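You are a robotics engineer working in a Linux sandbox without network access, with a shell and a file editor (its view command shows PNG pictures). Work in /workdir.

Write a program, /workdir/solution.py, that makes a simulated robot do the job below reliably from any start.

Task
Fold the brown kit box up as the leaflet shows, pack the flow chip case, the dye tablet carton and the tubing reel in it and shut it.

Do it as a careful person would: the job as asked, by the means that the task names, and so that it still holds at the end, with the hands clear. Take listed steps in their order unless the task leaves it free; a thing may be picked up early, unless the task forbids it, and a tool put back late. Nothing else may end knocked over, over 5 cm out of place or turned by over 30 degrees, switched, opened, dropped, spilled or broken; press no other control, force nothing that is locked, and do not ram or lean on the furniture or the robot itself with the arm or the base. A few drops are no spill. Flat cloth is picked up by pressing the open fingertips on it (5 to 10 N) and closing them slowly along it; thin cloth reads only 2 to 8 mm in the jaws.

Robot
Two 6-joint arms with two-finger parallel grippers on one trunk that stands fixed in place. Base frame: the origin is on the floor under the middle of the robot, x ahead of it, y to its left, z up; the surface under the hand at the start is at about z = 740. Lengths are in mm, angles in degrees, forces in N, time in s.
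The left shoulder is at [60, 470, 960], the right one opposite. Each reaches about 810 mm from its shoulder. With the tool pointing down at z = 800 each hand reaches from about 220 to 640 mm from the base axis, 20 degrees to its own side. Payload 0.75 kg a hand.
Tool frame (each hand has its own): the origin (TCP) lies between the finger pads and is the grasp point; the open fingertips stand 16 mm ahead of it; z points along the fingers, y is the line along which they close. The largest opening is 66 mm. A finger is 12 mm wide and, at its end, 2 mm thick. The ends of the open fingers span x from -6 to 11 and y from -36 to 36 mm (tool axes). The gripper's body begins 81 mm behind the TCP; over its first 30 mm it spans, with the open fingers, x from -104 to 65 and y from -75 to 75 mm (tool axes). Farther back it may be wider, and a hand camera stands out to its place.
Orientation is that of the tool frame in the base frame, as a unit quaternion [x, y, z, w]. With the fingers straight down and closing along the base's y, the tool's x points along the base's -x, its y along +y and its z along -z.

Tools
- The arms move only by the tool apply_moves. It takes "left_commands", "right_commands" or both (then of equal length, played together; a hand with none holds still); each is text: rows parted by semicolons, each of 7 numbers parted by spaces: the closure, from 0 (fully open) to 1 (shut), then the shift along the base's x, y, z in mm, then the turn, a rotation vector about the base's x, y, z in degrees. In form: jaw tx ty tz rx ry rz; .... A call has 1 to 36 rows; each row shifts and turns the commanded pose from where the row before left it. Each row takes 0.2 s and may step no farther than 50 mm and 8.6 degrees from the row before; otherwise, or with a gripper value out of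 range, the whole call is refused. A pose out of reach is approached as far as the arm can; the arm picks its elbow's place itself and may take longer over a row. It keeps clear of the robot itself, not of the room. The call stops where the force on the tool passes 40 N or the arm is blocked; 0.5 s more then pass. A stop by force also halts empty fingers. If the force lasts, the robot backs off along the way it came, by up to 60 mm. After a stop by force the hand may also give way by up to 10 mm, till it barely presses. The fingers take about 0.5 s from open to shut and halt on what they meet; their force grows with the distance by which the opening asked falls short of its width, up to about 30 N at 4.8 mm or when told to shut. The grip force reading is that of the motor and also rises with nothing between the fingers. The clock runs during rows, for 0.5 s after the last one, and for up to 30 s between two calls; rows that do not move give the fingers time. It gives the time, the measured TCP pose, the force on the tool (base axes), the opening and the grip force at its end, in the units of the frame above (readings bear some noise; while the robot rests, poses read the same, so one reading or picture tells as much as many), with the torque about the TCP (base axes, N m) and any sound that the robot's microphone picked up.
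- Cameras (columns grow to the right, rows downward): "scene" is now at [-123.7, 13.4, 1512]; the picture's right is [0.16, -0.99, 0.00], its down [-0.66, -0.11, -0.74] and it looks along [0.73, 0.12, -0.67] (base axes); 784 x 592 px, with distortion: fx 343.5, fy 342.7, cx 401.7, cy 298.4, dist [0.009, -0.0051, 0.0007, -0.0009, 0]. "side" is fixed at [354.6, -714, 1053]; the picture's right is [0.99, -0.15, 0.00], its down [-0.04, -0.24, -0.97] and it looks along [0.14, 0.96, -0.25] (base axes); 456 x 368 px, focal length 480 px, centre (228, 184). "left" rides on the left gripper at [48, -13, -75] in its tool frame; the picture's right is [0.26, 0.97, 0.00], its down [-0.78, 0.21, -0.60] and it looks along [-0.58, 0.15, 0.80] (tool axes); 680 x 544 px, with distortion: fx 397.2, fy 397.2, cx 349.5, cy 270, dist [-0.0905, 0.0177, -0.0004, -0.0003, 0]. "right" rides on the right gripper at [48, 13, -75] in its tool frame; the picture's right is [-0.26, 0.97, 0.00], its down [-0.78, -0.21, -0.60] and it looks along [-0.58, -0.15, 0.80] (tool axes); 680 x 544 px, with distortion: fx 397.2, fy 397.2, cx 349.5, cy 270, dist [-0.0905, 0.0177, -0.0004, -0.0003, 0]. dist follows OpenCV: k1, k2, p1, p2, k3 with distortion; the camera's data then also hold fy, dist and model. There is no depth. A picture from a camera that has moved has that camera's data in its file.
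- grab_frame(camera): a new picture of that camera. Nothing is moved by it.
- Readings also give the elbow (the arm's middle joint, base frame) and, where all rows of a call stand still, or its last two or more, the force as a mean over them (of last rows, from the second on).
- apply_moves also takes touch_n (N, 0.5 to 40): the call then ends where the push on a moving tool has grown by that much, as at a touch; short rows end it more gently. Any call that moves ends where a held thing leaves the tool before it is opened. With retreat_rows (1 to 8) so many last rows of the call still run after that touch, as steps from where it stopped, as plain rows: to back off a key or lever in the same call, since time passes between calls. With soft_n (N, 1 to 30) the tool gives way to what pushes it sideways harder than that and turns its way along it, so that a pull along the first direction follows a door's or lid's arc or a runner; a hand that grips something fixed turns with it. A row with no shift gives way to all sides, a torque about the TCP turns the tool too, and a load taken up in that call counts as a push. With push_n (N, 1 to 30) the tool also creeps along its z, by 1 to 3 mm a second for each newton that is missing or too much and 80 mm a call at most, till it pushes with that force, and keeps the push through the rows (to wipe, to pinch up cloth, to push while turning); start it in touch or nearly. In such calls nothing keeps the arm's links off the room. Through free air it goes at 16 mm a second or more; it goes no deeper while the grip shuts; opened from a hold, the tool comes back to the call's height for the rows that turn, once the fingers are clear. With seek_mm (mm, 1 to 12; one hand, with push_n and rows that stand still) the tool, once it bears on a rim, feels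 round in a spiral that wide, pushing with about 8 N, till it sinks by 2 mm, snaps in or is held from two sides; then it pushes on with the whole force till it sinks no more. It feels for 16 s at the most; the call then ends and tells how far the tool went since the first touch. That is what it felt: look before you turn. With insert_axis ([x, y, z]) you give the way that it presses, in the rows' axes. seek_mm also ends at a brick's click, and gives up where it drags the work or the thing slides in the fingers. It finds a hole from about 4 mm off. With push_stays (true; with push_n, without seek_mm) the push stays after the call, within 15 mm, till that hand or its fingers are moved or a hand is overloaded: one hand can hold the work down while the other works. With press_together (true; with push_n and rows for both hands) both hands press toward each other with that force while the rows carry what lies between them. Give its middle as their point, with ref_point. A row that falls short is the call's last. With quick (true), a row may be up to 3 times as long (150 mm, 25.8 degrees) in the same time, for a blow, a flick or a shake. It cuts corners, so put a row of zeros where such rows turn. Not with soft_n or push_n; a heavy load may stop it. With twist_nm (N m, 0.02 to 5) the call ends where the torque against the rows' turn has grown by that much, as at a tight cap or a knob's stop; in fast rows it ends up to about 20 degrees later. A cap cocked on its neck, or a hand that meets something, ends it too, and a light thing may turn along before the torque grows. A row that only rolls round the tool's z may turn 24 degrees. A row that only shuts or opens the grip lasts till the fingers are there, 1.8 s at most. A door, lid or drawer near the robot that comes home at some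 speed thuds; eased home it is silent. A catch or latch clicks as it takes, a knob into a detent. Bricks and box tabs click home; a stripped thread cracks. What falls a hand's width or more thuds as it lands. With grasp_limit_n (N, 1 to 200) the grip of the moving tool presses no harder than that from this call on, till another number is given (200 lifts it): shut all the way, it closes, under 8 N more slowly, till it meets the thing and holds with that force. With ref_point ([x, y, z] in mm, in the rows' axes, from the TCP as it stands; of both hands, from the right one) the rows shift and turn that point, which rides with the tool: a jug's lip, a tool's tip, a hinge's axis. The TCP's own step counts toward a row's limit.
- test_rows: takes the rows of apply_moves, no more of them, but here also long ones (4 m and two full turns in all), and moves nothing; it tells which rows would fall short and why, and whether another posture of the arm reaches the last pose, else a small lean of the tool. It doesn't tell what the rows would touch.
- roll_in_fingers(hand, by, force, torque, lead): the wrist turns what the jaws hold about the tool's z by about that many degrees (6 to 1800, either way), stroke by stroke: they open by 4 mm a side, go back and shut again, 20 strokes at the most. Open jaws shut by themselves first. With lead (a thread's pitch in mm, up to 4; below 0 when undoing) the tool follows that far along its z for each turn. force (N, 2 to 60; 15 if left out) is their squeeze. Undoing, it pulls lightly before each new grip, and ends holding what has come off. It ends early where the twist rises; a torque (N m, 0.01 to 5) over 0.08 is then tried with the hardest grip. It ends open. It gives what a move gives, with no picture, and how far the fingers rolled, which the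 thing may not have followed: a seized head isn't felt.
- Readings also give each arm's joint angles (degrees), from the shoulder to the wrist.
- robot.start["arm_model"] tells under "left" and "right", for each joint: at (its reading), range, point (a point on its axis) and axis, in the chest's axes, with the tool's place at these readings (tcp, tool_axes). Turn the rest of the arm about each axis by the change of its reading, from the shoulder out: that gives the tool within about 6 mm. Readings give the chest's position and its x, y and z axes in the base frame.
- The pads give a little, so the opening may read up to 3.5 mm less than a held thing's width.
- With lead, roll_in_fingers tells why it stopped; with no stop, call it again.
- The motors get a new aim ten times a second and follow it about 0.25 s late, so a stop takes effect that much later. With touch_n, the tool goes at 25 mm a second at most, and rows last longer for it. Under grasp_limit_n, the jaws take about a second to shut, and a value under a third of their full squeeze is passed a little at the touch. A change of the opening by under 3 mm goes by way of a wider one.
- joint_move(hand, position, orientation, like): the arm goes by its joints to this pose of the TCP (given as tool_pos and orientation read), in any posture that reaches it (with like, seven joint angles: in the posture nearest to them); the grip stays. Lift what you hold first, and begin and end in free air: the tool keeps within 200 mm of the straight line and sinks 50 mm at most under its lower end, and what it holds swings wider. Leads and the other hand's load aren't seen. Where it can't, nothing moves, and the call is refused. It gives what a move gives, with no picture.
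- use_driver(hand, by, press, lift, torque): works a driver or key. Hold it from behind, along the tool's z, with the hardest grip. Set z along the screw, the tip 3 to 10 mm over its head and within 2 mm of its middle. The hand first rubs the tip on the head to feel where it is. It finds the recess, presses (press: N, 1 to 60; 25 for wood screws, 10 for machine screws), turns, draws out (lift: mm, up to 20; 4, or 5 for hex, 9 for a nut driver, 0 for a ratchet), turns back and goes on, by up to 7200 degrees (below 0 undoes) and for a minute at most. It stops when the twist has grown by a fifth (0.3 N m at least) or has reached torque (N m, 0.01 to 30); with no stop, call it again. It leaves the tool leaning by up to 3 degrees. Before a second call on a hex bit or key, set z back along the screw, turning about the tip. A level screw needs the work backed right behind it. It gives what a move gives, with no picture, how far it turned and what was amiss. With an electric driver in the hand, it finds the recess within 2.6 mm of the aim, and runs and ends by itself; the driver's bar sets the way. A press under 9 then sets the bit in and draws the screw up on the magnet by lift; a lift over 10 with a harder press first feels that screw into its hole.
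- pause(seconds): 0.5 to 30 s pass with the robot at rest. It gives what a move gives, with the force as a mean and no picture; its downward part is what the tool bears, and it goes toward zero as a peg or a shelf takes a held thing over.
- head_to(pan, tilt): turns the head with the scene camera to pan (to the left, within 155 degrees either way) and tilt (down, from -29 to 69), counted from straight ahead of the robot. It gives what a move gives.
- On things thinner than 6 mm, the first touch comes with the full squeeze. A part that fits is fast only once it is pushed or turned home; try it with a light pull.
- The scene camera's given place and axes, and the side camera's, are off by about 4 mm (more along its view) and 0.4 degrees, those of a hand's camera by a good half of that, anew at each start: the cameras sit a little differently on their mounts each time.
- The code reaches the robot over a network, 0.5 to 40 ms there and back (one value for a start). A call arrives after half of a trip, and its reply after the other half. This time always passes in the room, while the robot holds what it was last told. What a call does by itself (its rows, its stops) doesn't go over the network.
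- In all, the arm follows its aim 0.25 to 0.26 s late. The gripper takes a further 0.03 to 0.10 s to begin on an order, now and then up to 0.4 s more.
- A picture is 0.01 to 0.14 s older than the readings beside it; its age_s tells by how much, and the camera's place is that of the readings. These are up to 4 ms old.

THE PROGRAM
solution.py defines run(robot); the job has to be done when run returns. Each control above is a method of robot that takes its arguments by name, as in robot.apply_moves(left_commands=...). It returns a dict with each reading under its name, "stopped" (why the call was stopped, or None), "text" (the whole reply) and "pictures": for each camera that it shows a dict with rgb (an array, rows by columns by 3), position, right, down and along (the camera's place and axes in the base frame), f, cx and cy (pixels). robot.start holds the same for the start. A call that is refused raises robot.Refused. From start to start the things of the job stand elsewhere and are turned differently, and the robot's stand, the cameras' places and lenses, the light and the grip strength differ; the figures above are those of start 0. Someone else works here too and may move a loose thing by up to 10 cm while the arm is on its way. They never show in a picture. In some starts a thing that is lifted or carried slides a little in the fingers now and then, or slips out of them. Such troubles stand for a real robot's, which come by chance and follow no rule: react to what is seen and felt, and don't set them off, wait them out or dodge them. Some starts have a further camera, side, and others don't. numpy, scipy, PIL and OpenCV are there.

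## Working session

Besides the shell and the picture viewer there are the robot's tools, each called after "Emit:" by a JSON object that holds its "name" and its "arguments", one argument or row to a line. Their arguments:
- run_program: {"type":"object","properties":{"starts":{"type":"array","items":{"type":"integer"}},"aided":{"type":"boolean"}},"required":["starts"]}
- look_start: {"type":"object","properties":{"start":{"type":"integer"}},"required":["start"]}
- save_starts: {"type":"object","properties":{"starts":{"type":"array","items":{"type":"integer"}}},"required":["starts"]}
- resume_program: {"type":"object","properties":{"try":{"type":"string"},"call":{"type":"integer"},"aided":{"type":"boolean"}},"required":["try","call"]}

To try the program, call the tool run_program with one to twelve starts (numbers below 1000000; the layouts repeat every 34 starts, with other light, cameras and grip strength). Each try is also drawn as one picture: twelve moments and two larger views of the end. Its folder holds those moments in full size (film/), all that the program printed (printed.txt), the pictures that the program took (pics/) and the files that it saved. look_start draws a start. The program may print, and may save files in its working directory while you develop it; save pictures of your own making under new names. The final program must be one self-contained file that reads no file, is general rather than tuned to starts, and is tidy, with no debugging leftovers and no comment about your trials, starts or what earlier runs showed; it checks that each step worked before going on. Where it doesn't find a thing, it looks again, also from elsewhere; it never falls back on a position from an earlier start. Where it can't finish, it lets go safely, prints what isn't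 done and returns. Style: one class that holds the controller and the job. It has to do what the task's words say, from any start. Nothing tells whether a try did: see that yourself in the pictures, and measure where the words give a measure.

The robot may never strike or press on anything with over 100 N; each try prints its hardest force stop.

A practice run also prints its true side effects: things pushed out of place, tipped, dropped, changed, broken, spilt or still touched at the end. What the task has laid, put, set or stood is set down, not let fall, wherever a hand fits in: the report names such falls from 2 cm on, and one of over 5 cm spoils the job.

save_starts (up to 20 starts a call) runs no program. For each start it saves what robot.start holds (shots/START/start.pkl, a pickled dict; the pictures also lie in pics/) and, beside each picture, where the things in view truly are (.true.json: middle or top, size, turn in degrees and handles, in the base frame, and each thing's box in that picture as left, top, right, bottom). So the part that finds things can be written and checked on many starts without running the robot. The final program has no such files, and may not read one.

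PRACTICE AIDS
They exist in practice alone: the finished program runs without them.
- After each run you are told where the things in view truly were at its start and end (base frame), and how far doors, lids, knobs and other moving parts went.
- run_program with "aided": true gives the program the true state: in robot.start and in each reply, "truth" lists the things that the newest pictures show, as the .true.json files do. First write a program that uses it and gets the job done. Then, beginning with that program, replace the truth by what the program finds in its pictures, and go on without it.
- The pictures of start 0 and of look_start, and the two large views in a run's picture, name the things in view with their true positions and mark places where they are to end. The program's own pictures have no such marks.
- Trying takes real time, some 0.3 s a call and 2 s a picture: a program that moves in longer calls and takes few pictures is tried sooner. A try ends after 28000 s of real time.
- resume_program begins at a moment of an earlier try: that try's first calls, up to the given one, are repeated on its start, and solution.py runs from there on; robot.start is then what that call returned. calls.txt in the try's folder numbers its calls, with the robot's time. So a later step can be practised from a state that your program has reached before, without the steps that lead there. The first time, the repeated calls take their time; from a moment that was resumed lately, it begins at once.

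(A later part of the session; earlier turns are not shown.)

Emit:
{"name": "run_program", "arguments": {
  "starts": [0],
  "aided": true
}}

```text
start 0: the program ran to its end; ended at 22 s after 20 calls; force stops 0; side effects: none; picture: runs/003_start0/film.png
truly, at the start (base frame, mm): brown kit box middle [463.0, 105.0, 741.0], turned 165.0 degrees; flow chip case middle [533.0, 386.0, 749.0], turned 170.0 degrees; brown kit box inside top [462.0, 104.0, 743.0], turned 165.0 degrees; dye tablet carton middle [466.0, 496.0, 749.0], turned -11.0 degrees; tubing reel middle [538.0, -210.0, 749.0], turned -90.0 degrees; brown kit box right lid wing middle [317.0, -66.0, 741.0], turned to 0.0 degrees (shut 90.0, open 0.0); brown kit box right back ear middle [333.0, 34.0, 741.0], turned to 0.0 degrees (shut 90.0, open 0.0); brown kit box lid middle [411.0, -87.0, 741.0], turned to 0.0 degrees (shut 90.0, open 0.0); brown kit box back wall middle [436.0, 6.0, 741.0], turned to -0.0 degrees (shut 90.0, open 0.0); brown kit box right side middle [359.0, 133.0, 741.0], turned to -0.0 degrees (shut 90.0, open 0.0); brown kit box lid flap middle [388.0, -177.0, 741.0], turned to 0.0 degrees (shut 90.0, open 0.0); brown kit box right front ear middle [385.0, 232.0, 741.0], turned to -0.0 degrees (shut 90.0, open 0.0); brown kit box inner wall middle [504.0, 259.0, 741.0], turned to 0.0 degrees (shut 90.0, open 0.0); brown kit box left lid wing middle [504.0, -115.0, 741.0], turned to 0.0 degrees (shut 90.0, open 0.0); brown kit box wall top middle [496.0, 232.0, 741.0], turned to -0.0 degrees (shut 90.0, open 0.0); brown kit box front wall middle [489.0, 204.0, 741.0], turned to -0.0 degrees (shut 90.0, open 0.0)
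truly, at the end (base frame, mm): brown kit box middle [463.0, 105.0, 741.0], turned 165.0 degrees; flow chip case middle [533.0, 386.0, 749.0], turned 170.0 degrees; brown kit box inside top [462.0, 104.0, 743.0], turned 165.0 degrees; dye tablet carton middle [466.0, 496.0, 749.0], turned -11.0 degrees; tubing reel middle [538.0, -210.0, 749.0], turned -90.0 degrees; brown kit box front wall middle [489.0, 204.0, 741.0], turned to -0.0 degrees (shut 90.0, open 0.0); brown kit box wall top middle [496.0, 232.0, 741.0], turned to -0.0 degrees (shut 90.0, open 0.0); brown kit box right front ear middle [385.0, 232.0, 741.0], turned to -0.0 degrees (shut 90.0, open 0.0); brown kit box inner wall middle [504.0, 259.0, 741.0], turned to 0.0 degrees (shut 90.0, open 0.0); brown kit box right side middle [359.0, 133.0, 741.0], turned to -0.0 degrees (shut 90.0, open 0.0); brown kit box left front ear middle [592.0, 177.0, 741.0], turned to -0.0 degrees (shut 90.0, open 0.0); brown kit box left side middle [566.0, 78.0, 741.0], turned to -0.0 degrees (shut 90.0, open 0.0); brown kit box back wall middle [436.0, 6.0, 741.0], turned to -0.0 degrees (shut 90.0, open 0.0); brown kit box right back ear middle [333.0, 34.0, 741.0], turned to 0.0 degrees (shut 90.0, open 0.0); brown kit box left back ear middle [540.0, -21.0, 741.0], turned to 0.0 degrees (shut 90.0, open 0.0); brown kit box lid flap middle [388.0, -177.0, 741.0], turned to 0.0 degrees (shut 90.0, open 0.0)
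truly, parts that move: brown kit box right lid wing turns from 90 (shut) to 0 (open) degrees: 0 at the start, 0 to 0 on the way, 0 at the end; brown kit box right back ear turns from 90 (shut) to 0 (open) degrees: 0 at the start, 0 to 0 on the way, 0 at the end; brown kit box lid turns from 90 (shut) to 0 (open) degrees: 0 at the start, 0 to 0 on the way, 0 at the end; brown kit box back wall turns from 90 (shut) to 0 (open) degrees: -0 at the start, -0 to -0 on the way, -0 at the end; brown kit box right side turns from 90 (shut) to 0 (open) degrees: -0 at the start, -0 to -0 on the way, -0 at the end; brown kit box lid flap turns from 90 (shut) to 0 (open) degrees: 0 at the start, 0 to 0 on the way, 0 at the end; brown kit box right front ear turns from 90 (shut) to 0 (open) degrees: -0 at the start, -0 to -0 on the way, -0 at the end; brown kit box inner wall turns from 90 (shut) to 0 (open) degrees: 0 at the start, 0 to 0 on the way, 0 at the end
t': [585.0, 148.0, 741.0], 'now': -0.0, 'shut_open': [90.0, 0.0]}, {'name': 'brown kit box left side', 'centre': [566.0, 78.0, 741.0], 'moves': 'turns', 'axis': [-0.26, -0.97, 0.0], 'pivot': [541.0, 84.0, 741.0], 'now': -0.0, 'shut_open': [90.0, 0.0]}, {'name': 'brown kit box back wall', 'centre': [436.0, 6.0, 741.0], 'moves': 'turns', 'axis': [-0.97, 0.26, 0.0], 'pivot': [443.0, 31.0, 741.0], 'now': -0.0, 'shut_open': [90.0, 0.0]}, {'name': 'brown kit box right back ear', 'centre': [333.0, 34.0, 741.0], 'handles': [[331.0, 12.0, 741.0]], 'moves': 'turns', 'axis': [-0.97, 0.26, 0.0], 'pivot': [340.0, 62.0, 741.0], 'now': 0.0, 'shut_open': [90.0, 0.0]}, {'name': 'brown kit box left back ear', 'centre': [540.0, -21.0, 741.0], 'handles': [[524.0, -39.0, 741.0]], 'moves': 'turns', 'axis': [-0.97, 0.26, 0.0], 'pivot': [548.0, 7.0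, 741.0], 'now': 0.0, 'shut_open': [90.0, 0.0]}, {'name': 'brown kit box lid flap', 'centre': [388.0, -177.0, 741.0], 'handles': [[384.0, -190.0, 741.0]], 'moves': 'turns', 'axis': [-0.97, 0.26, 0.0], 'pivot': [393.0, -156.0, 741.0], 'now': 0.0, 'shut_open': [90.0, 0.0]}], 'pictures': {'left': {'position': array([428.5, 169.8, 985. ]), 'right': array([-0.2386,  0.9666,  0.0937]), 'down': array([0.9325, 0.2011, 0.2999]), 'along': array([ 0.2711,  0.159 , -0.9493]), 'f': 397.2, 'cx': 349.5, 'cy': 270.0, 'fy': 397.2, 'dist': array([-0.0905,  0.0177, -0.0004, -0.0003,  0.    ]), 'model': 'radial', 'age_s': 0.111, 'rgb': array([[[196, 167, 123],
        [196, 167, 125],
        [194, 166, 123],
        ...,
        [165, 168, 158],
        [165, 168, 159],
        [164, 167, 157]],

       [[196, 167, 123],
        [195, 167, 123],
        [193, 165, 121],
        ...,
        [164, 167, 157],
        [164, 167, 158],
        [164, 167, 157]],

       [[195, 166, 122],
        [195, 166, 122],
        [193, 164, 121],
        ...,
        [164, 167, 157],
        [164, 166, 157],
        [163, 166, 156]],

       ...,

       [[ 57,  55,  50],
        [ 56,  54,  50],
        [ 55,  53,  48],
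        ...,
        [ 45,  42,  37],
        [ 45,  42,  37],
        [ 43,  42,  36]],

       [[ 55,  53,  49],
        [ 56,  54,  49],
        [ 55,  52,  47],
        ...,
        [ 45,  42,  38],
        [ 45,  43,  37],
        [ 46,  45,  39]],

       [[ 55,  53,  49],
        [ 56,  53,  50],
        [ 55,  53,  49],
        ...,
        [ 45,  43,  39],
        [ 47,  45,  40],
        [ 58,  57,  51]]], shape=(544, 680, 3), dtype=uint8)}}}
```

```bash
cd /workdir; ls runs/003_start0 runs/003_start0/*/ | head -100; cat runs/003_start0/calls.txt | cut -c1-200; head -40 runs/003_start0/printed.txt | cut -c1-600
```

```text
runs/003_start0:
calls.txt
film
film.png
pics
printed.txt
solution.py

runs/003_start0/film/:
00_0s.png
01_0s.png
02_4s.png
03_4s.png
04_10s.png
05_10s.png
06_15s.png
07_15s.png
08_22s.png
09_22s.png
10_22s.png
11_22s.png

runs/003_start0/pics/:
000_left.json
000_left.png
000_right.json
000_right.png
000_scene.json
000_scene.png
000_side.json
000_side.png
003_scene.json
003_scene.png
005_right.json
005_right.png
007_right.json
007_right.png
010_right.json
010_right.png
012_right.json
012_right.png
014_right.json
014_right.png
016_side.json
016_side.png
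018_side.json
018_side.png
020_side.json
020_side.png
023_left.json
023_left.png
1 1.2 s apply_moves
2 4.1 s apply_moves
3 4.2 s grab_frame
4 7.4 s apply_moves
5 7.5 s grab_frame
6 8.2 s apply_moves
7 8.3 s grab_frame
8 10.2 s apply_moves
9 10.2 s grab_frame
10 12.6 s apply_moves
11 12.7 s grab_frame
12 15.2 s apply_moves
13 15.3 s grab_frame
14 15.3 s grab_frame
15 18.7 s apply_moves
16 18.7 s grab_frame
17 19.8 s apply_moves
18 19.9 s grab_frame
19 21.8 s apply_moves
20 21.9 s grab_frame
left [400, 350, 1000] time_s: 1.2
left_tool_pos: [400.4, 352.5, 1004.2]
left_orientation: [0.001, 1.0, -0.001, 0.005]
left_force: [0.9, 0.3, 1.1]
left_wrist_torque: [-0.02, -0.01, -0.04]
left_opening: 65.9
left_finger_force: 0.1
left_joint angles: [19.1, 0.7, 0.0, 100.0, 0.0, 78.8, 19.0]
left_elbow: [120.2, 449.0, 1259.2]
right_tool_pos: [286.5, -26.3, 1014.2]
right_orientation: [-0.004, 1.0, -0.011, -0.005]
right_force: [-1.4, -2.2, -0.3]
right_wrist_torque: [0.06, -0.02, -0.01]
right_opening: 65.9
right_finger_force: 0.1
right_joint angles: [63.0, 30.7, 0.0, 54.2, 0.0, 96.5, 62.5]
right_elbow: [153.0, -287.9, 1186.9]
left joints allow a turn about the tool's z of: [190.0, -150.0]
chest position: [-0.0, 0.1, 959.9]
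chest axes: [[1.0, 0.0, 0.0], [0.0, 1.0, 0.0], [0.0, 0.0, 1.0]]
head pan, tilt: [9.2, 42.3] [] ['stopped', 'text', 'time_s', 'left_tool_pos', 'left_orientation', 'left_force', 'left_wrist_torque', 'left_opening', 'left_finger_force', 'left_joint angles', 'left_elbow', 'right_tool_pos', 'right_orientation', 'right_force', 'right_wrist_torque', 'right_opening', 'right_finger_force', 'right_joint angles', 'right_elbow', "left joints allow a turn about the tool's z of", 'chest position', 'chest axes', 'head pan, tilt', 'truth', 'pictures']
right [400, -350, 1000] time_s: 4.1
left_tool_pos: [400.2, 351.8, 1003.2]
left_orientation: [0.001, 1.0, -0.001, 0.005]
left_force: [0.2, -0.5, 1.2]
left_wrist_torque: [0.01, 0.02, -0.03]
left_opening: 65.9
left_finger_force: 0.1
left_joint angles: [19.2, 0.8, 0.0, 100.1, 0.0, 78.6, 19.0]
left_elbow: [120.2, 449.0, 1259.2]
right_tool_pos: [399.9, -349.4, 1003.5]
right_orientation: [0.002, 1.0, 0.007, -0.004]
right_force: [2.5, 0.9, 0.5]
right_wrist_torque: [0.0, 0.0, -0.02]
right_opening: 65.9
right_finger_force: 0.1
right_joint angles: [19.0, 1.3, 0.0, 99.3, 0.9, 79.6, 19.1]
right_elbow: [122.9, -447.9, 1259.1]
right joints allow a turn about the tool's z of: [150.0, -190.0]
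chest position: [-0.0, 0.1, 959.9]
```

View /workdir/runs/003_start0/film.png

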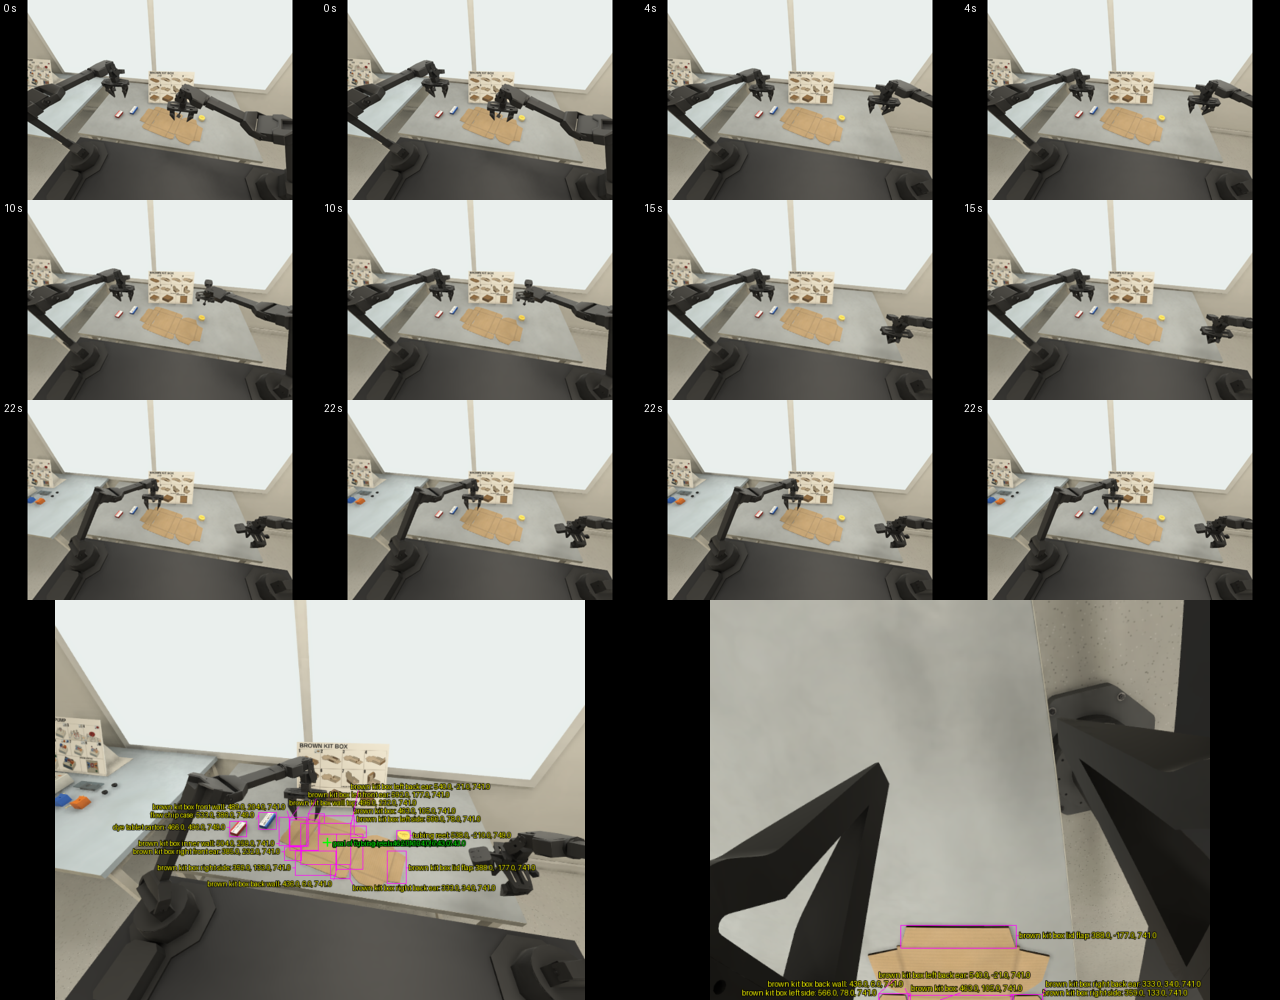

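```bash
cd /workdir; cat > mont.py <<'E'
import sys
from PIL import Image
# mont.py out cols scale files[:x0,y0,x1,y1][@rot]
out,cols,sc=sys.argv[1],int(sys.argv[2]),float(sys.argv[3])
ims=[]
for f in sys.argv[4:]:
    rot=0
    if '@' in f: f,r=f.split('@'); rot=int(r)
    c=None
    if ':' in f: f,c=f.split(':'); c=tuple(map(int,c.split(',')))
    im=Image.open(f).convert('RGB')
    if c: im=im.crop(c)
    if rot: im=im.rotate(rot,expand=True)
    ims.append(im.resize((int(im.width*sc),int(im.height*sc)),Image.LANCZOS))
w=max(i.width for i in ims);h=max(i.height for i in ims)
W=Image.new('RGB',(w*cols,h*((len(ims)+cols-1)//cols)))
for i,im in enumerate(ims): W.paste(im,(w*(i%cols),h*(i//cols)))
W.save(out)
E
P=runs/003_start0/pics; python3 mont.py pics/a.png 2 1.2 $P/005_right.png@180 $P/007_right.png@180 $P/012_right.png $P/023_left.png;  python3 mont.py pics/b.png 2 1 $P/014_right.png $P/016_side.png $P/018_side.png $P/020_side.png; grep -n "stopped\|short\|reach" runs/003_start0/printed.txt | cut -c1-300 | grep -v "head pan"
```

```text
60:right hand out of reach, approached as far as the arm can: row 13 (row 13: the arm is stretched; short by 11.0 mm and 1.0 degrees)
82:right hand out of reach, approached as far as the arm can: row 1 (row 1: the arm is stretched; short by 24.0 mm and 0.0 degrees)
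215:{'stopped': None, 'text': 'taken', 'taken': '', 'truth': [{'name': 'brown kit box', 'centre': [463.0, 105.0, 741.0], 'size': [163.0, 153.0, 3.0], 'yaw': 165.0, 'tilt': 0, 'foot_top_z': [740.0, 743.0]}, {'name': 'flow chip case', 'centre': [533.0, 386.0, 749.0], 'size': [84.0, 36.0, 18.0], 'yaw':
```

View /workdir/pics/a.png

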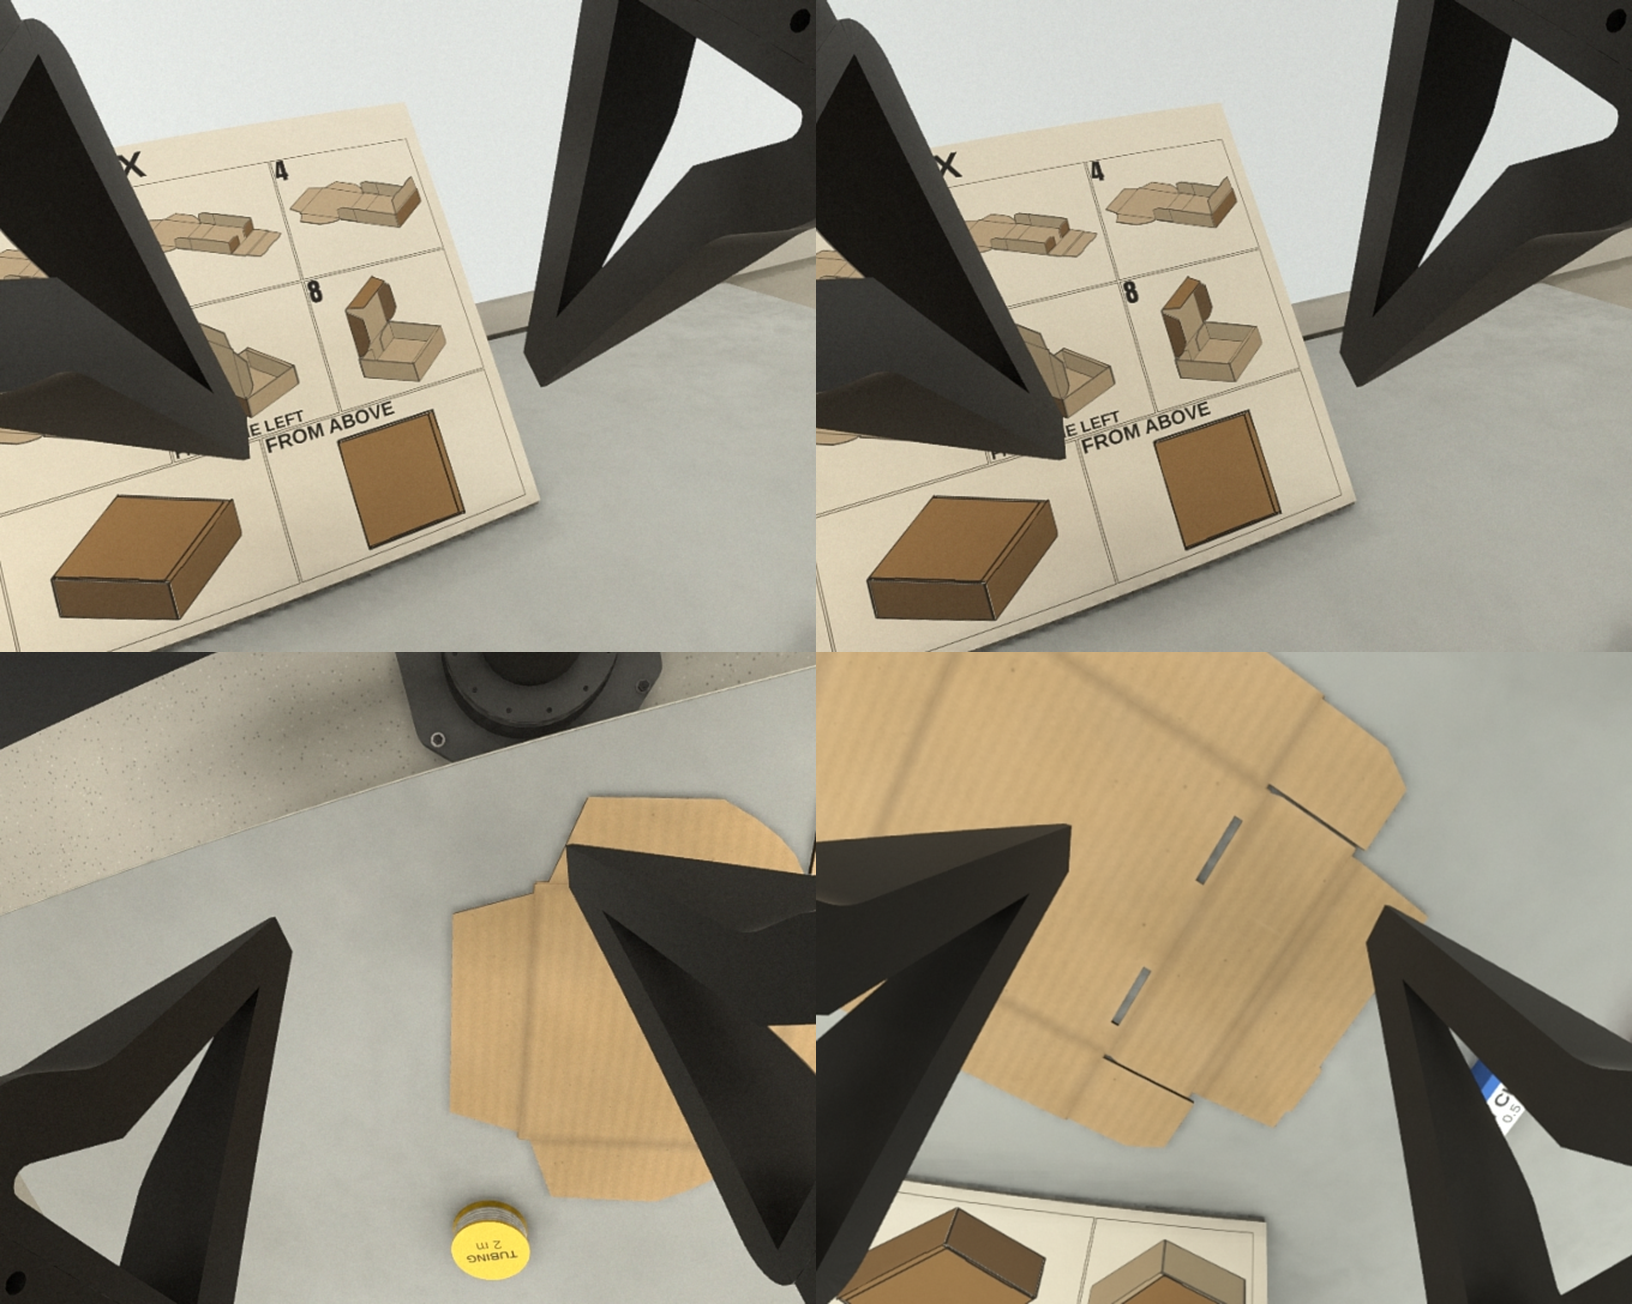

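View /workdir/pics/b.png

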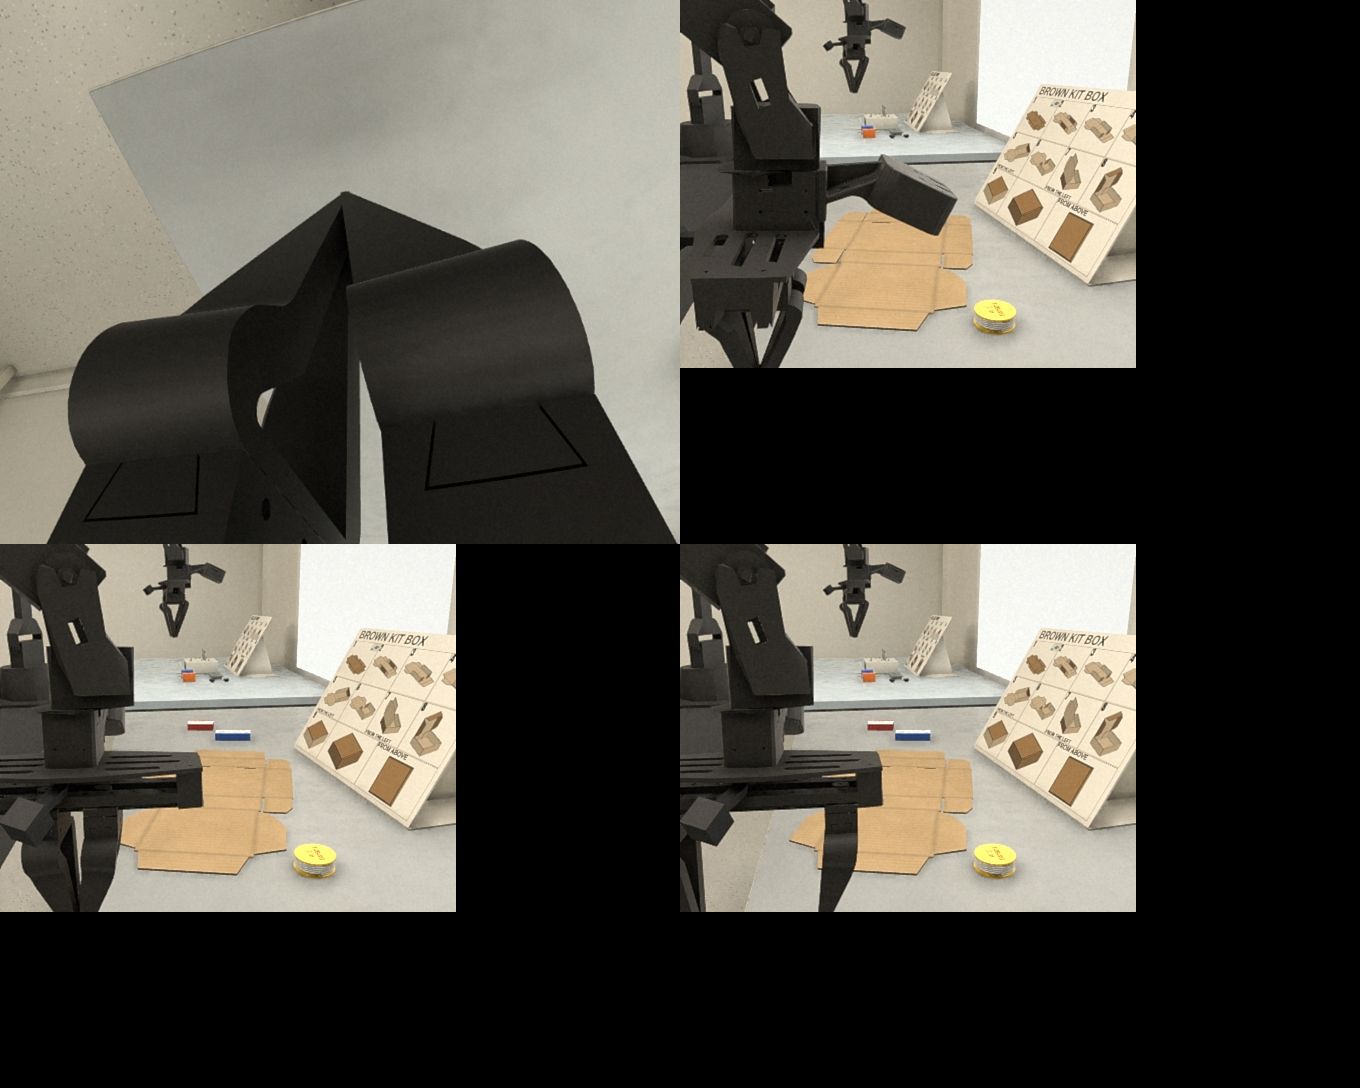

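```bash
cd /workdir; cat > solution.py <<'E'
import numpy as np, cv2, pickle
from scipy.spatial.transform import Rotation as Rot
DOWN=Rot.from_quat([0,1,0,0])
def E(s,*a): return Rot.from_euler(s,a if len(a)>1 else a[0],degrees=True)
def run(robot):
    s=robot.start
    cmd={h:[np.array(s[h+'_tool_pos']),Rot.from_quat(s[h+'_orientation'])] for h in('left','right')}
    log=[]
    def go(h,p,R,jaw=0):
        p0,R0=cmd[h]
        d=np.array(p)-p0; rv=np.degrees((R*R0.inv()).as_rotvec())
        n=int(max(np.linalg.norm(d)/30,np.linalg.norm(rv)/7))+1
        row=' '.join('%.3f'%v for v in [jaw,*(d/n),*(rv/n)])
        r=robot.apply_moves(**{h+'_commands':';'.join([row]*n+['%f 0 0 0 0 0 0'%jaw]*3)})
        cmd[h]=[np.array(p,float),R]
        log.append(r)
        print(h,p,r[h+'_tool_pos'],[l for l in r['text'].split('\n') if 'reach' in l],r['stopped'])
        return r
    def pic(c):
        r=robot.grab_frame(camera=c); log.append(r)
    go('right',[400,-350,1000],DOWN)
    go('left',[560,130,930],E('yz',-20,-30)*DOWN*E('z',-0))
    pic('left')
    go('left',[620,150,990],E('yz',-15,-30)*DOWN)
    pic('left')
    go('left',[600,60,990],E('yz',-15,-30)*DOWN)
    pic('left')
    go('left',[520,150,950],E('yz',15,-30)*DOWN); pic('left')
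    go('left',[580,220,850],E('yz',15,-30)*DOWN); pic('left')
    go('left',[480,20,950],E('yz',15,-30)*DOWN); pic('left')
    go('left',[480,-60,950],E('yz',15,-30)*DOWN); pic('left')
    go('left',[400,350,1000],DOWN)
    for yaw in (0,90):
      for jaw in (0,1):
        go('right',[400,-380,900],E('z',yaw-8.5)*DOWN,jaw); pic('side')
    pickle.dump(log,open('log.pkl','wb'))
E
```

```text
(no output)
```

Emit:
{"name": "run_program", "arguments": {
  "starts": [0],
  "aided": true
}}

```text
start 0: the program ran to its end; ended at 30 s after 24 calls; force stops 0; side effects: none; picture: runs/004_start0/film.png
truly, at the start (base frame, mm): brown kit box middle [463.0, 105.0, 741.0], turned 165.0 degrees; flow chip case middle [533.0, 386.0, 749.0], turned 170.0 degrees; brown kit box inside top [462.0, 104.0, 743.0], turned 165.0 degrees; dye tablet carton middle [466.0, 496.0, 749.0], turned -11.0 degrees; tubing reel middle [538.0, -210.0, 749.0], turned -90.0 degrees; brown kit box right lid wing middle [317.0, -66.0, 741.0], turned to 0.0 degrees (shut 90.0, open 0.0); brown kit box right back ear middle [333.0, 34.0, 741.0], turned to 0.0 degrees (shut 90.0, open 0.0); brown kit box lid middle [411.0, -87.0, 741.0], turned to 0.0 degrees (shut 90.0, open 0.0); brown kit box back wall middle [436.0, 6.0, 741.0], turned to -0.0 degrees (shut 90.0, open 0.0); brown kit box right side middle [359.0, 133.0, 741.0], turned to -0.0 degrees (shut 90.0, open 0.0); brown kit box lid flap middle [388.0, -177.0, 741.0], turned to 0.0 degrees (shut 90.0, open 0.0); brown kit box right front ear middle [385.0, 232.0, 741.0], turned to -0.0 degrees (shut 90.0, open 0.0); brown kit box inner wall middle [504.0, 259.0, 741.0], turned to 0.0 degrees (shut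 90.0, open 0.0); brown kit box left lid wing middle [504.0, -115.0, 741.0], turned to 0.0 degrees (shut 90.0, open 0.0); brown kit box wall top middle [496.0, 232.0, 741.0], turned to -0.0 degrees (shut 90.0, open 0.0); brown kit box front wall middle [489.0, 204.0, 741.0], turned to -0.0 degrees (shut 90.0, open 0.0)
truly, at the end (base frame, mm): brown kit box middle [463.0, 105.0, 741.0], turned 165.0 degrees; flow chip case middle [533.0, 386.0, 749.0], turned 170.0 degrees; brown kit box inside top [462.0, 104.0, 743.0], turned 165.0 degrees; dye tablet carton middle [466.0, 496.0, 749.0], turned -11.0 degrees; tubing reel middle [538.0, -210.0, 749.0], turned -90.0 degrees; brown kit box lid flap middle [388.0, -177.0, 741.0], turned to 0.0 degrees (shut 90.0, open 0.0); brown kit box left lid wing middle [504.0, -115.0, 741.0], turned to 0.0 degrees (shut 90.0, open 0.0); brown kit box lid middle [411.0, -87.0, 741.0], turned to 0.0 degrees (shut 90.0, open 0.0); brown kit box right lid wing middle [317.0, -66.0, 741.0], turned to 0.0 degrees (shut 90.0, open 0.0); brown kit box inner wall middle [504.0, 259.0, 741.0], turned to 0.0 degrees (shut 90.0, open 0.0); brown kit box right front ear middle [385.0, 232.0, 741.0], turned to -0.0 degrees (shut 90.0, open 0.0); brown kit box wall top middle [496.0, 232.0, 741.0], turned to -0.0 degrees (shut 90.0, open 0.0); brown kit box front wall middle [489.0, 204.0, 741.0], turned to -0.0 degrees (shut 90.0, open 0.0); brown kit box left back ear middle [540.0, -21.0, 741.0], turned to 0.0 degrees (shut 90.0, open 0.0); brown kit box back wall middle [436.0, 6.0, 741.0], turned to -0.0 degrees (shut 90.0, open 0.0)
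truly, parts that move: brown kit box right lid wing turns from 90 (shut) to 0 (open) degrees: 0 at the start, 0 to 0 on the way, 0 at the end; brown kit box right back ear turns from 90 (shut) to 0 (open) degrees: 0 at the start, 0 to 0 on the way, 0 at the end; brown kit box lid turns from 90 (shut) to 0 (open) degrees: 0 at the start, 0 to 0 on the way, 0 at the end; brown kit box back wall turns from 90 (shut) to 0 (open) degrees: -0 at the start, -0 to -0 on the way, -0 at the end; brown kit box right side turns from 90 (shut) to 0 (open) degrees: -0 at the start, -0 to -0 on the way, -0 at the end; brown kit box lid flap turns from 90 (shut) to 0 (open) degrees: 0 at the start, 0 to 0 on the way, 0 at the end; brown kit box right front ear turns from 90 (shut) to 0 (open) degrees: -0 at the start, -0 to -0 on the way, -0 at the end; brown kit box inner wall turns from 90 (shut) to 0 (open) degrees: 0 at the start, 0 to 0 on the way, 0 at the end
right [400, -350, 1000] [397.9, -348.1, 1002.6] [] None
left [560, 130, 930] [558.5, 134.1, 924.2] [] None
left [620, 150, 990] [597.8, 143.4, 962.0] ['left hand out of reach, approached as far as the arm can: row 3 (row 3: the arm is stretched; short by 29.0 mm and 2.0 degrees)'] None
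left [600, 60, 990] [597.6, 143.5, 962.1] ['left hand out of reach, approached as far as the arm can: row 1 (row 1: the arm is stretched; short by 19.0 mm and 0.0 degrees)'] None
left [520, 150, 950] [517.4, 231.3, 915.2] [] None
left [580, 220, 850] [574.5, 302.2, 825.1] [] None
left [480, 20, 950] [504.7, 153.4, 902.8] ['left hand out of reach, approached as far as the arm can: row 7 (row 7: the arm is stretched; short by 8.0 mm and 0.0 degrees)'] None
left [480, -60, 950] [502.6, 154.7, 897.9] ['left hand out of reach, approached as far as the arm can: row 1 (row 1: the arm is stretched; short by 24.0 mm and 0.0 degrees)'] None
left [400, 350, 1000] [421.3, 558.8, 951.7] [] None
right [400, -380, 900] [397.3, -378.2, 908.9] [] None
right [400, -380, 900] [396.7, -378.3, 908.1] [] None
right [400, -380, 900] [396.0, -380.4, 905.4] [] None
right [400, -380, 900] [396.2, -380.6, 905.5] [] None
```

```bash
cd /workdir; ls runs/*/ ; ls runs/004*/pics
```

```text
runs/003_start0/:
calls.txt
film
film.png
pics
printed.txt
solution.py

runs/004_start0/:
calls.txt
film
film.png
log.pkl
pics
printed.txt
solution.py
000_left.json
000_left.png
000_right.json
000_right.png
000_scene.json
000_scene.png
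000_side.json
000_side.png
004_left.json
004_left.png
006_left.json
006_left.png
008_left.json
008_left.png
010_left.json
010_left.png
013_left.json
013_left.png
015_left.json
015_left.png
017_left.json
017_left.png
021_side.json
021_side.png
023_side.json
023_side.png
026_side.json
026_side.png
028_side.json
028_side.png
```

```bash
cd /workdir; P=runs/004_start0/pics; python3 mont.py pics/a.png 3 0.8 $P/004_left.png@180 $P/006_left.png@180 $P/010_left.png $P/013_left.png $P/015_left.png $P/017_left.png;  python3 mont.py pics/b.png 2 1.5 $P/021_side.png $P/023_side.png $P/026_side.png $P/028_side.png; python3 -c "
import pickle
L=pickle.load(open('runs/004_start0/log.pkl','rb'))
print(L[3]['text']); print({k:v for k,v in L[3].items() if 'reach' in k})"
```

```text
time_s: 8.2
left_tool_pos: [597.8, 143.4, 962.0]
left_orientation: [0.253, 0.957, -0.039, 0.138]
left_force: [0.9, -0.2, 0.4]
left_wrist_torque: [0.01, 0.05, 0.06]
left_opening: 65.9
left_finger_force: 0.0
left_joint angles: [31.3, 56.3, 0.0, 18.8, -0.1, 88.4, 1.6]
left_elbow: [300.9, 323.1, 1077.0]
left hand out of reach, approached as far as the arm can: row 3 (row 3: the arm is stretched; short by 29.0 mm and 2.0 degrees)
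right_tool_pos: [397.5, -348.4, 1002.5]
right_orientation: [0.002, 1.0, 0.008, -0.005]
right_force: [2.3, 0.6, 0.4]
right_wrist_torque: [-0.03, 0.05, -0.06]
right_opening: 65.9
right_finger_force: 0.0
right_joint angles: [19.2, 1.1, 0.0, 99.7, 1.1, 79.5, 19.2]
right_elbow: [121.9, -448.0, 1259.1]
left joints allow a turn about the tool's z of: [170.0, -170.0]
chest position: [-0.0, 0.1, 959.9]
chest axes: [[1.0, 0.0, 0.0], [0.0, 1.0, 0.0], [0.0, 0.0, 1.0]]
head pan, tilt: [9.2, 42.3]
{'left hand out of reach, approached as far as the arm can': 'row 3 (row 3: the arm is stretched; short by 29.0 mm and 2.0 degrees)'}
```

View /workdir/pics/a.png

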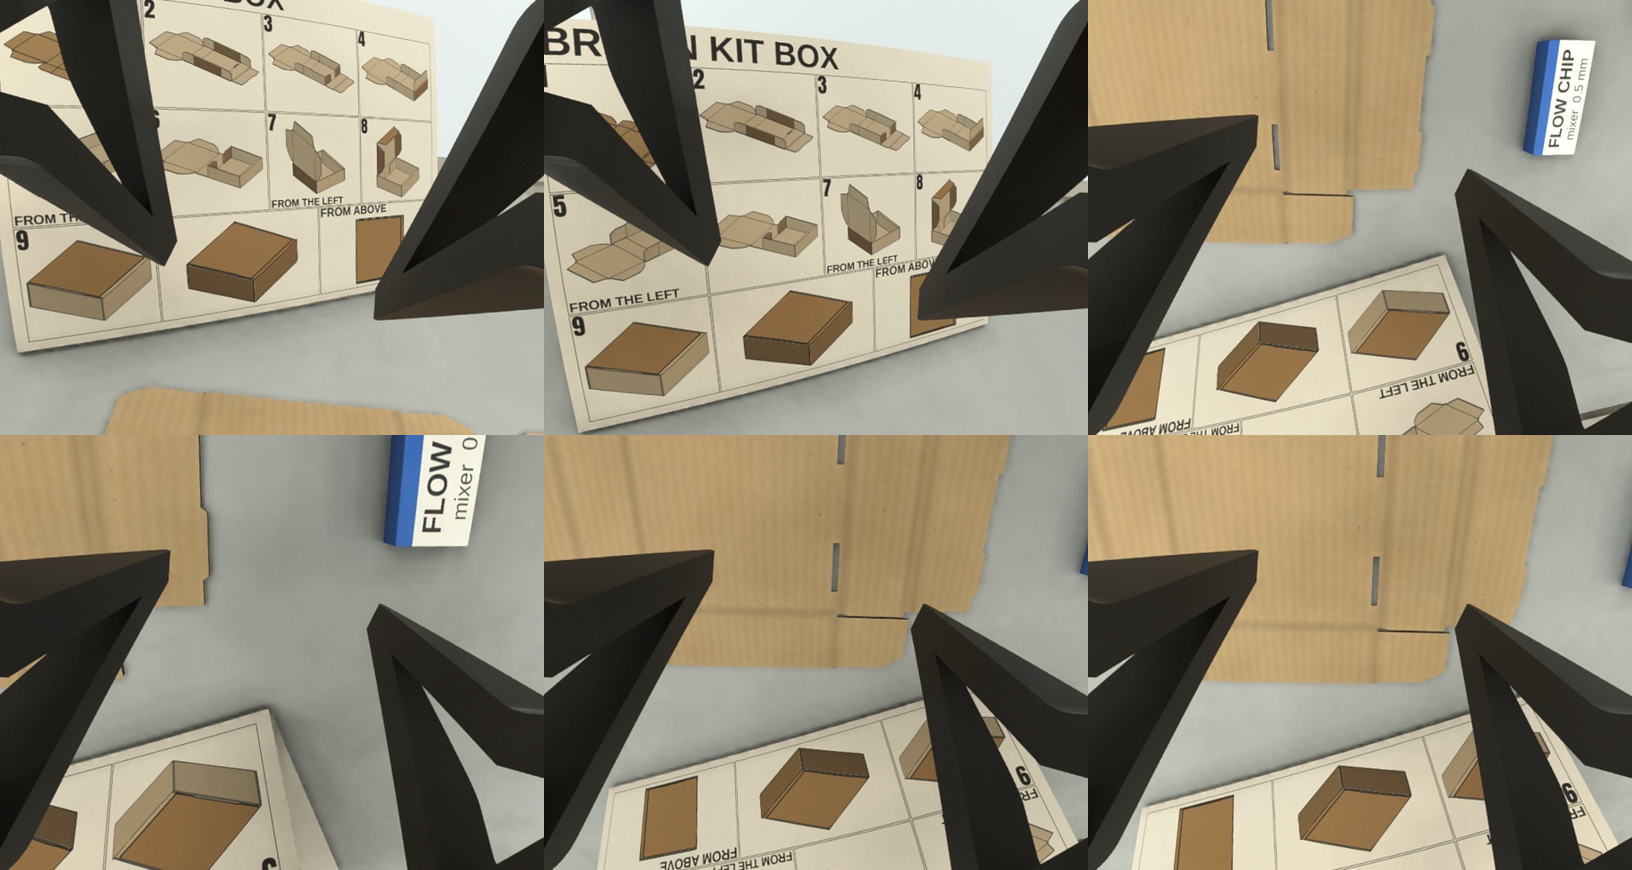

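View /workdir/pics/b.png

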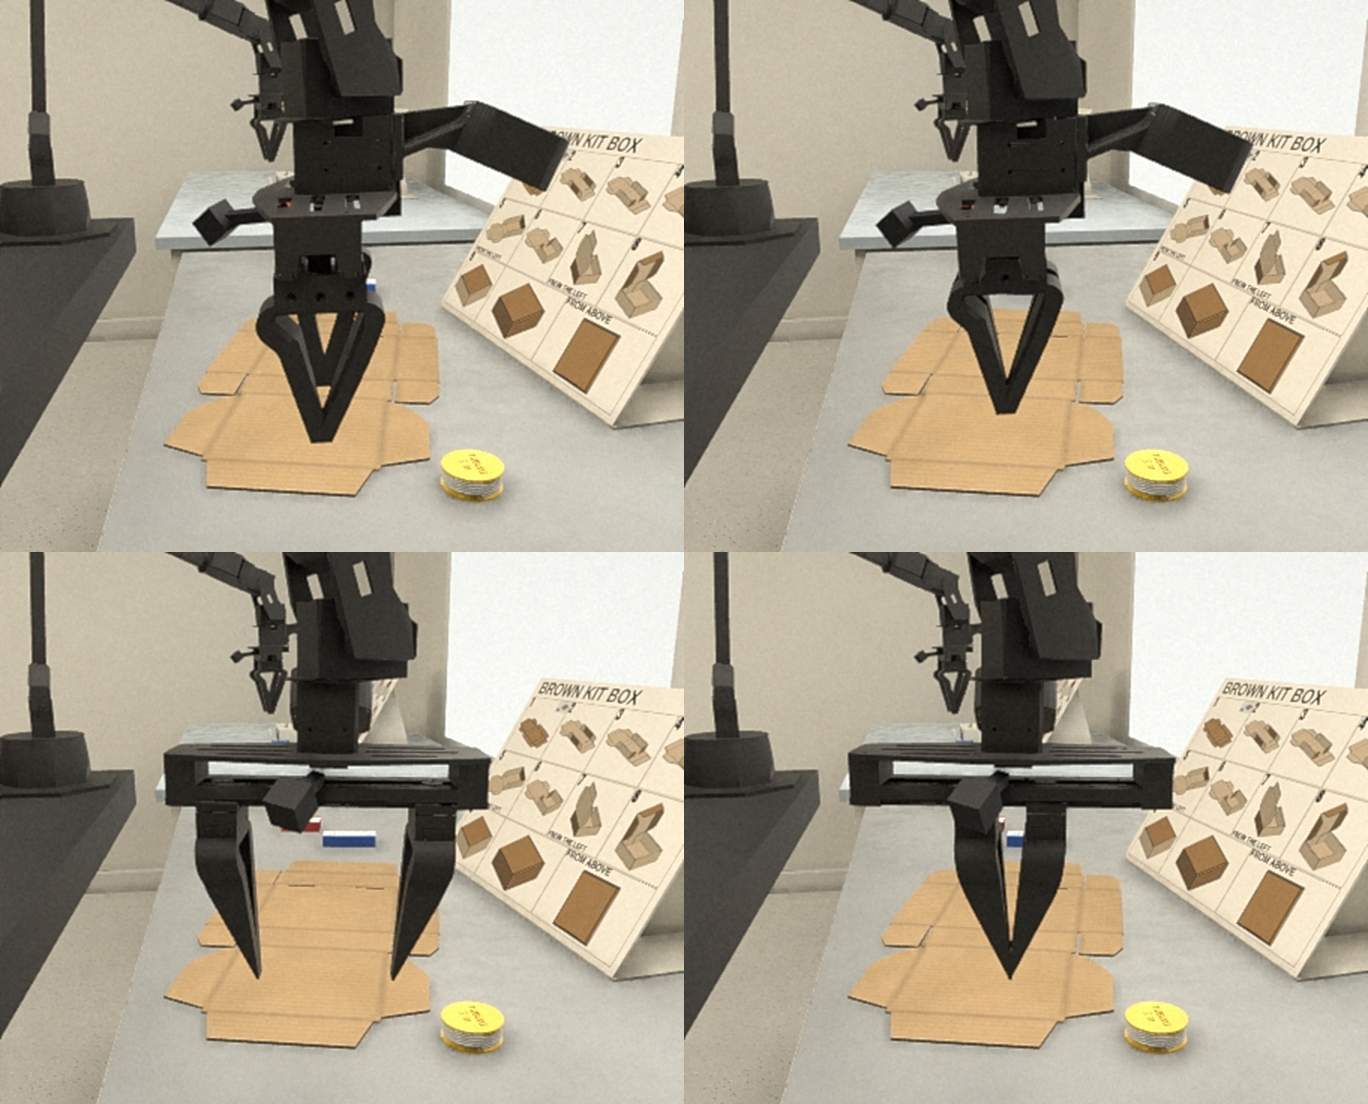

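```bash
cd /workdir; P=runs/004_start0/pics; python3 mont.py pics/a.png 2 2.2 $P/006_left.png:120,200,500,470@180 $P/004_left.png:130,270,510,540@180 $P/006_left.png:300,20,680,290@180 runs/003_start0/pics/005_right.png:220,70,600,440@180
cat > geo.py <<'E'
import json,glob,numpy as np
from collections import defaultdict
acc=defaultdict(list)
for s in range(34):
    T={}
    for f in glob.glob(f'shots/{s}/pics/*.true.json'):
        for t in json.load(open(f))['things']: T[t['name']]=t
    b=T['brown kit box']; c=np.array(b['centre']); a=np.radians(b['yaw'])
    if 'brown kit box lid flap' in T and 'brown kit box inner wall' in T:
        d=np.array(T['brown kit box lid flap']['pivot'])-np.array(T['brown kit box inner wall']['pivot']); a=np.arctan2(d[1],d[0])-np.pi/2
    else: continue
    R=np.array([[np.cos(a),-np.sin(a),0],[np.sin(a),np.cos(a),0],[0,0,1]])
    for n,t in T.items():
        if 'pivot' in t:
            acc[n,'pivot'].append((np.array(t['pivot'])-c)@R); acc[n,'centre'].append((np.array(t['centre'])-c)@R); acc[n,'axis'].append(np.array(t['axis'])@R)
            if 'handles' in t: acc[n,'handle'].append((np.array(t['handles'][0])-c)@R)
    acc['inside','top'].append((np.array(T['brown kit box inside']['top'])-c)@R)
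    if 'leaflet' in T: print(T['leaflet'])
for k in sorted(acc): print(k,np.mean(acc[k],0).round(1),len(acc[k]))
E
python3 geo.py
```

```text
{'name': 'leaflet', 'centre': [619.0, -81.0, 873.0], 'size': [420.0, 193.0, 265.0], 'yaw': -95.0, 'tilt': 0, 'foot_top_z': [740.0, 1005.0], 'box': [-11, 234, 274, 549]}
('brown kit box back wall', 'axis') [ 1. -0.  0.] 18
('brown kit box back wall', 'centre') [1.000e-01 1.023e+02 0.000e+00] 18
('brown kit box back wall', 'pivot') [ 0.1 76.6  0. ] 18
('brown kit box front wall', 'axis') [-1.  0.  0.] 15
('brown kit box front wall', 'centre') [ 1.000e-01 -1.022e+02  0.000e+00] 15
('brown kit box front wall', 'pivot') [  0.1 -76.4   0. ] 15
('brown kit box inner wall', 'axis') [-1.  0.  0.] 18
('brown kit box inner wall', 'centre') [  -0.  -159.6    0. ] 18
('brown kit box inner wall', 'handle') [   0.  -176.7    0. ] 18
('brown kit box inner wall', 'pivot') [ 1.000e-01 -1.344e+02  0.000e+00] 18
('brown kit box left back ear', 'axis') [1. 0. 0.] 9
('brown kit box left back ear', 'centre') [-107.1  101.5    0. ] 9
('brown kit box left back ear', 'handle') [-96.8 123.6   0. ] 9
('brown kit box left back ear', 'pivot') [-107.8   73.     0. ] 9
('brown kit box left front ear', 'axis') [-1.  0.  0.] 8
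('brown kit box left front ear', 'centre') [-106.7 -102.4    0. ] 8
('brown kit box left front ear', 'handle') [ -96.8 -125.     0. ] 8
('brown kit box left front ear', 'pivot') [-107.5  -73.1    0. ] 8
('brown kit box left lid wing', 'axis') [0. 1. 0.] 11
('brown kit box left lid wing', 'centre') [-96.5 202.3   0. ] 11
('brown kit box left lid wing', 'handle') [-112.   214.3    0. ] 11
('brown kit box left lid wing', 'pivot') [-77.1 199.2   0. ] 11
('brown kit box left side', 'axis') [0. 1. 0.] 4
('brown kit box left side', 'centre') [-1.071e+02  1.000e-01  0.000e+00] 4
('brown kit box left side', 'pivot') [-81.2  -0.    0. ] 4
('brown kit box lid', 'axis') [ 1. -0.  0.] 18
('brown kit box lid', 'centre') [1.000e-01 1.992e+02 0.000e+00] 18
('brown kit box lid', 'pivot') [ -0.  127.6   0. ] 18
('brown kit box lid flap', 'axis') [ 1. -0.  0.] 18
('brown kit box lid flap', 'centre') [1.000e-01 2.918e+02 0.000e+00] 18
('brown kit box lid flap', 'handle') [1.000e-01 3.056e+02 0.000e+00] 18
('brown kit box lid flap', 'pivot') [1.000e-01 2.705e+02 0.000e+00] 18
('brown kit box right back ear', 'axis') [ 1. -0.  0.] 16
('brown kit box right back ear', 'centre') [107.1 101.9   0. ] 16
('brown kit box right back ear', 'handle') [102.8 123.7   0. ] 16
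('brown kit box right back ear', 'pivot') [107.9  73.2   0. ] 16
('brown kit box right front ear', 'axis') [-1.  0.  0.] 13
('brown kit box right front ear', 'centre') [ 107.2 -102.3    0. ] 13
('brown kit box right front ear', 'handle') [ 102.8 -125.     0. ] 13
('brown kit box right front ear', 'pivot') [107.8 -73.2   0. ] 13
('brown kit box right lid wing', 'axis') [-0. -1.  0.] 16
('brown kit box right lid wing', 'centre') [ 96.4 202.4   0. ] 16
('brown kit box right lid wing', 'handle') [112.2 214.4   0. ] 16
('brown kit box right lid wing', 'pivot') [ 77.1 199.4   0. ] 16
('brown kit box right side', 'axis') [-0. -1.  0.] 15
('brown kit box right side', 'centre') [107.2   0.    0. ] 15
('brown kit box right side', 'pivot') [81.5  0.1  0. ] 15
('brown kit box wall top', 'axis') [-1.  0.  0.] 18
('brown kit box wall top', 'centre') [   0.2 -131.1    0. ] 18
('brown kit box wall top', 'pivot') [   0.2 -127.6    0. ] 18
('inside', 'top') [0.1 1.7 2. ] 18
```

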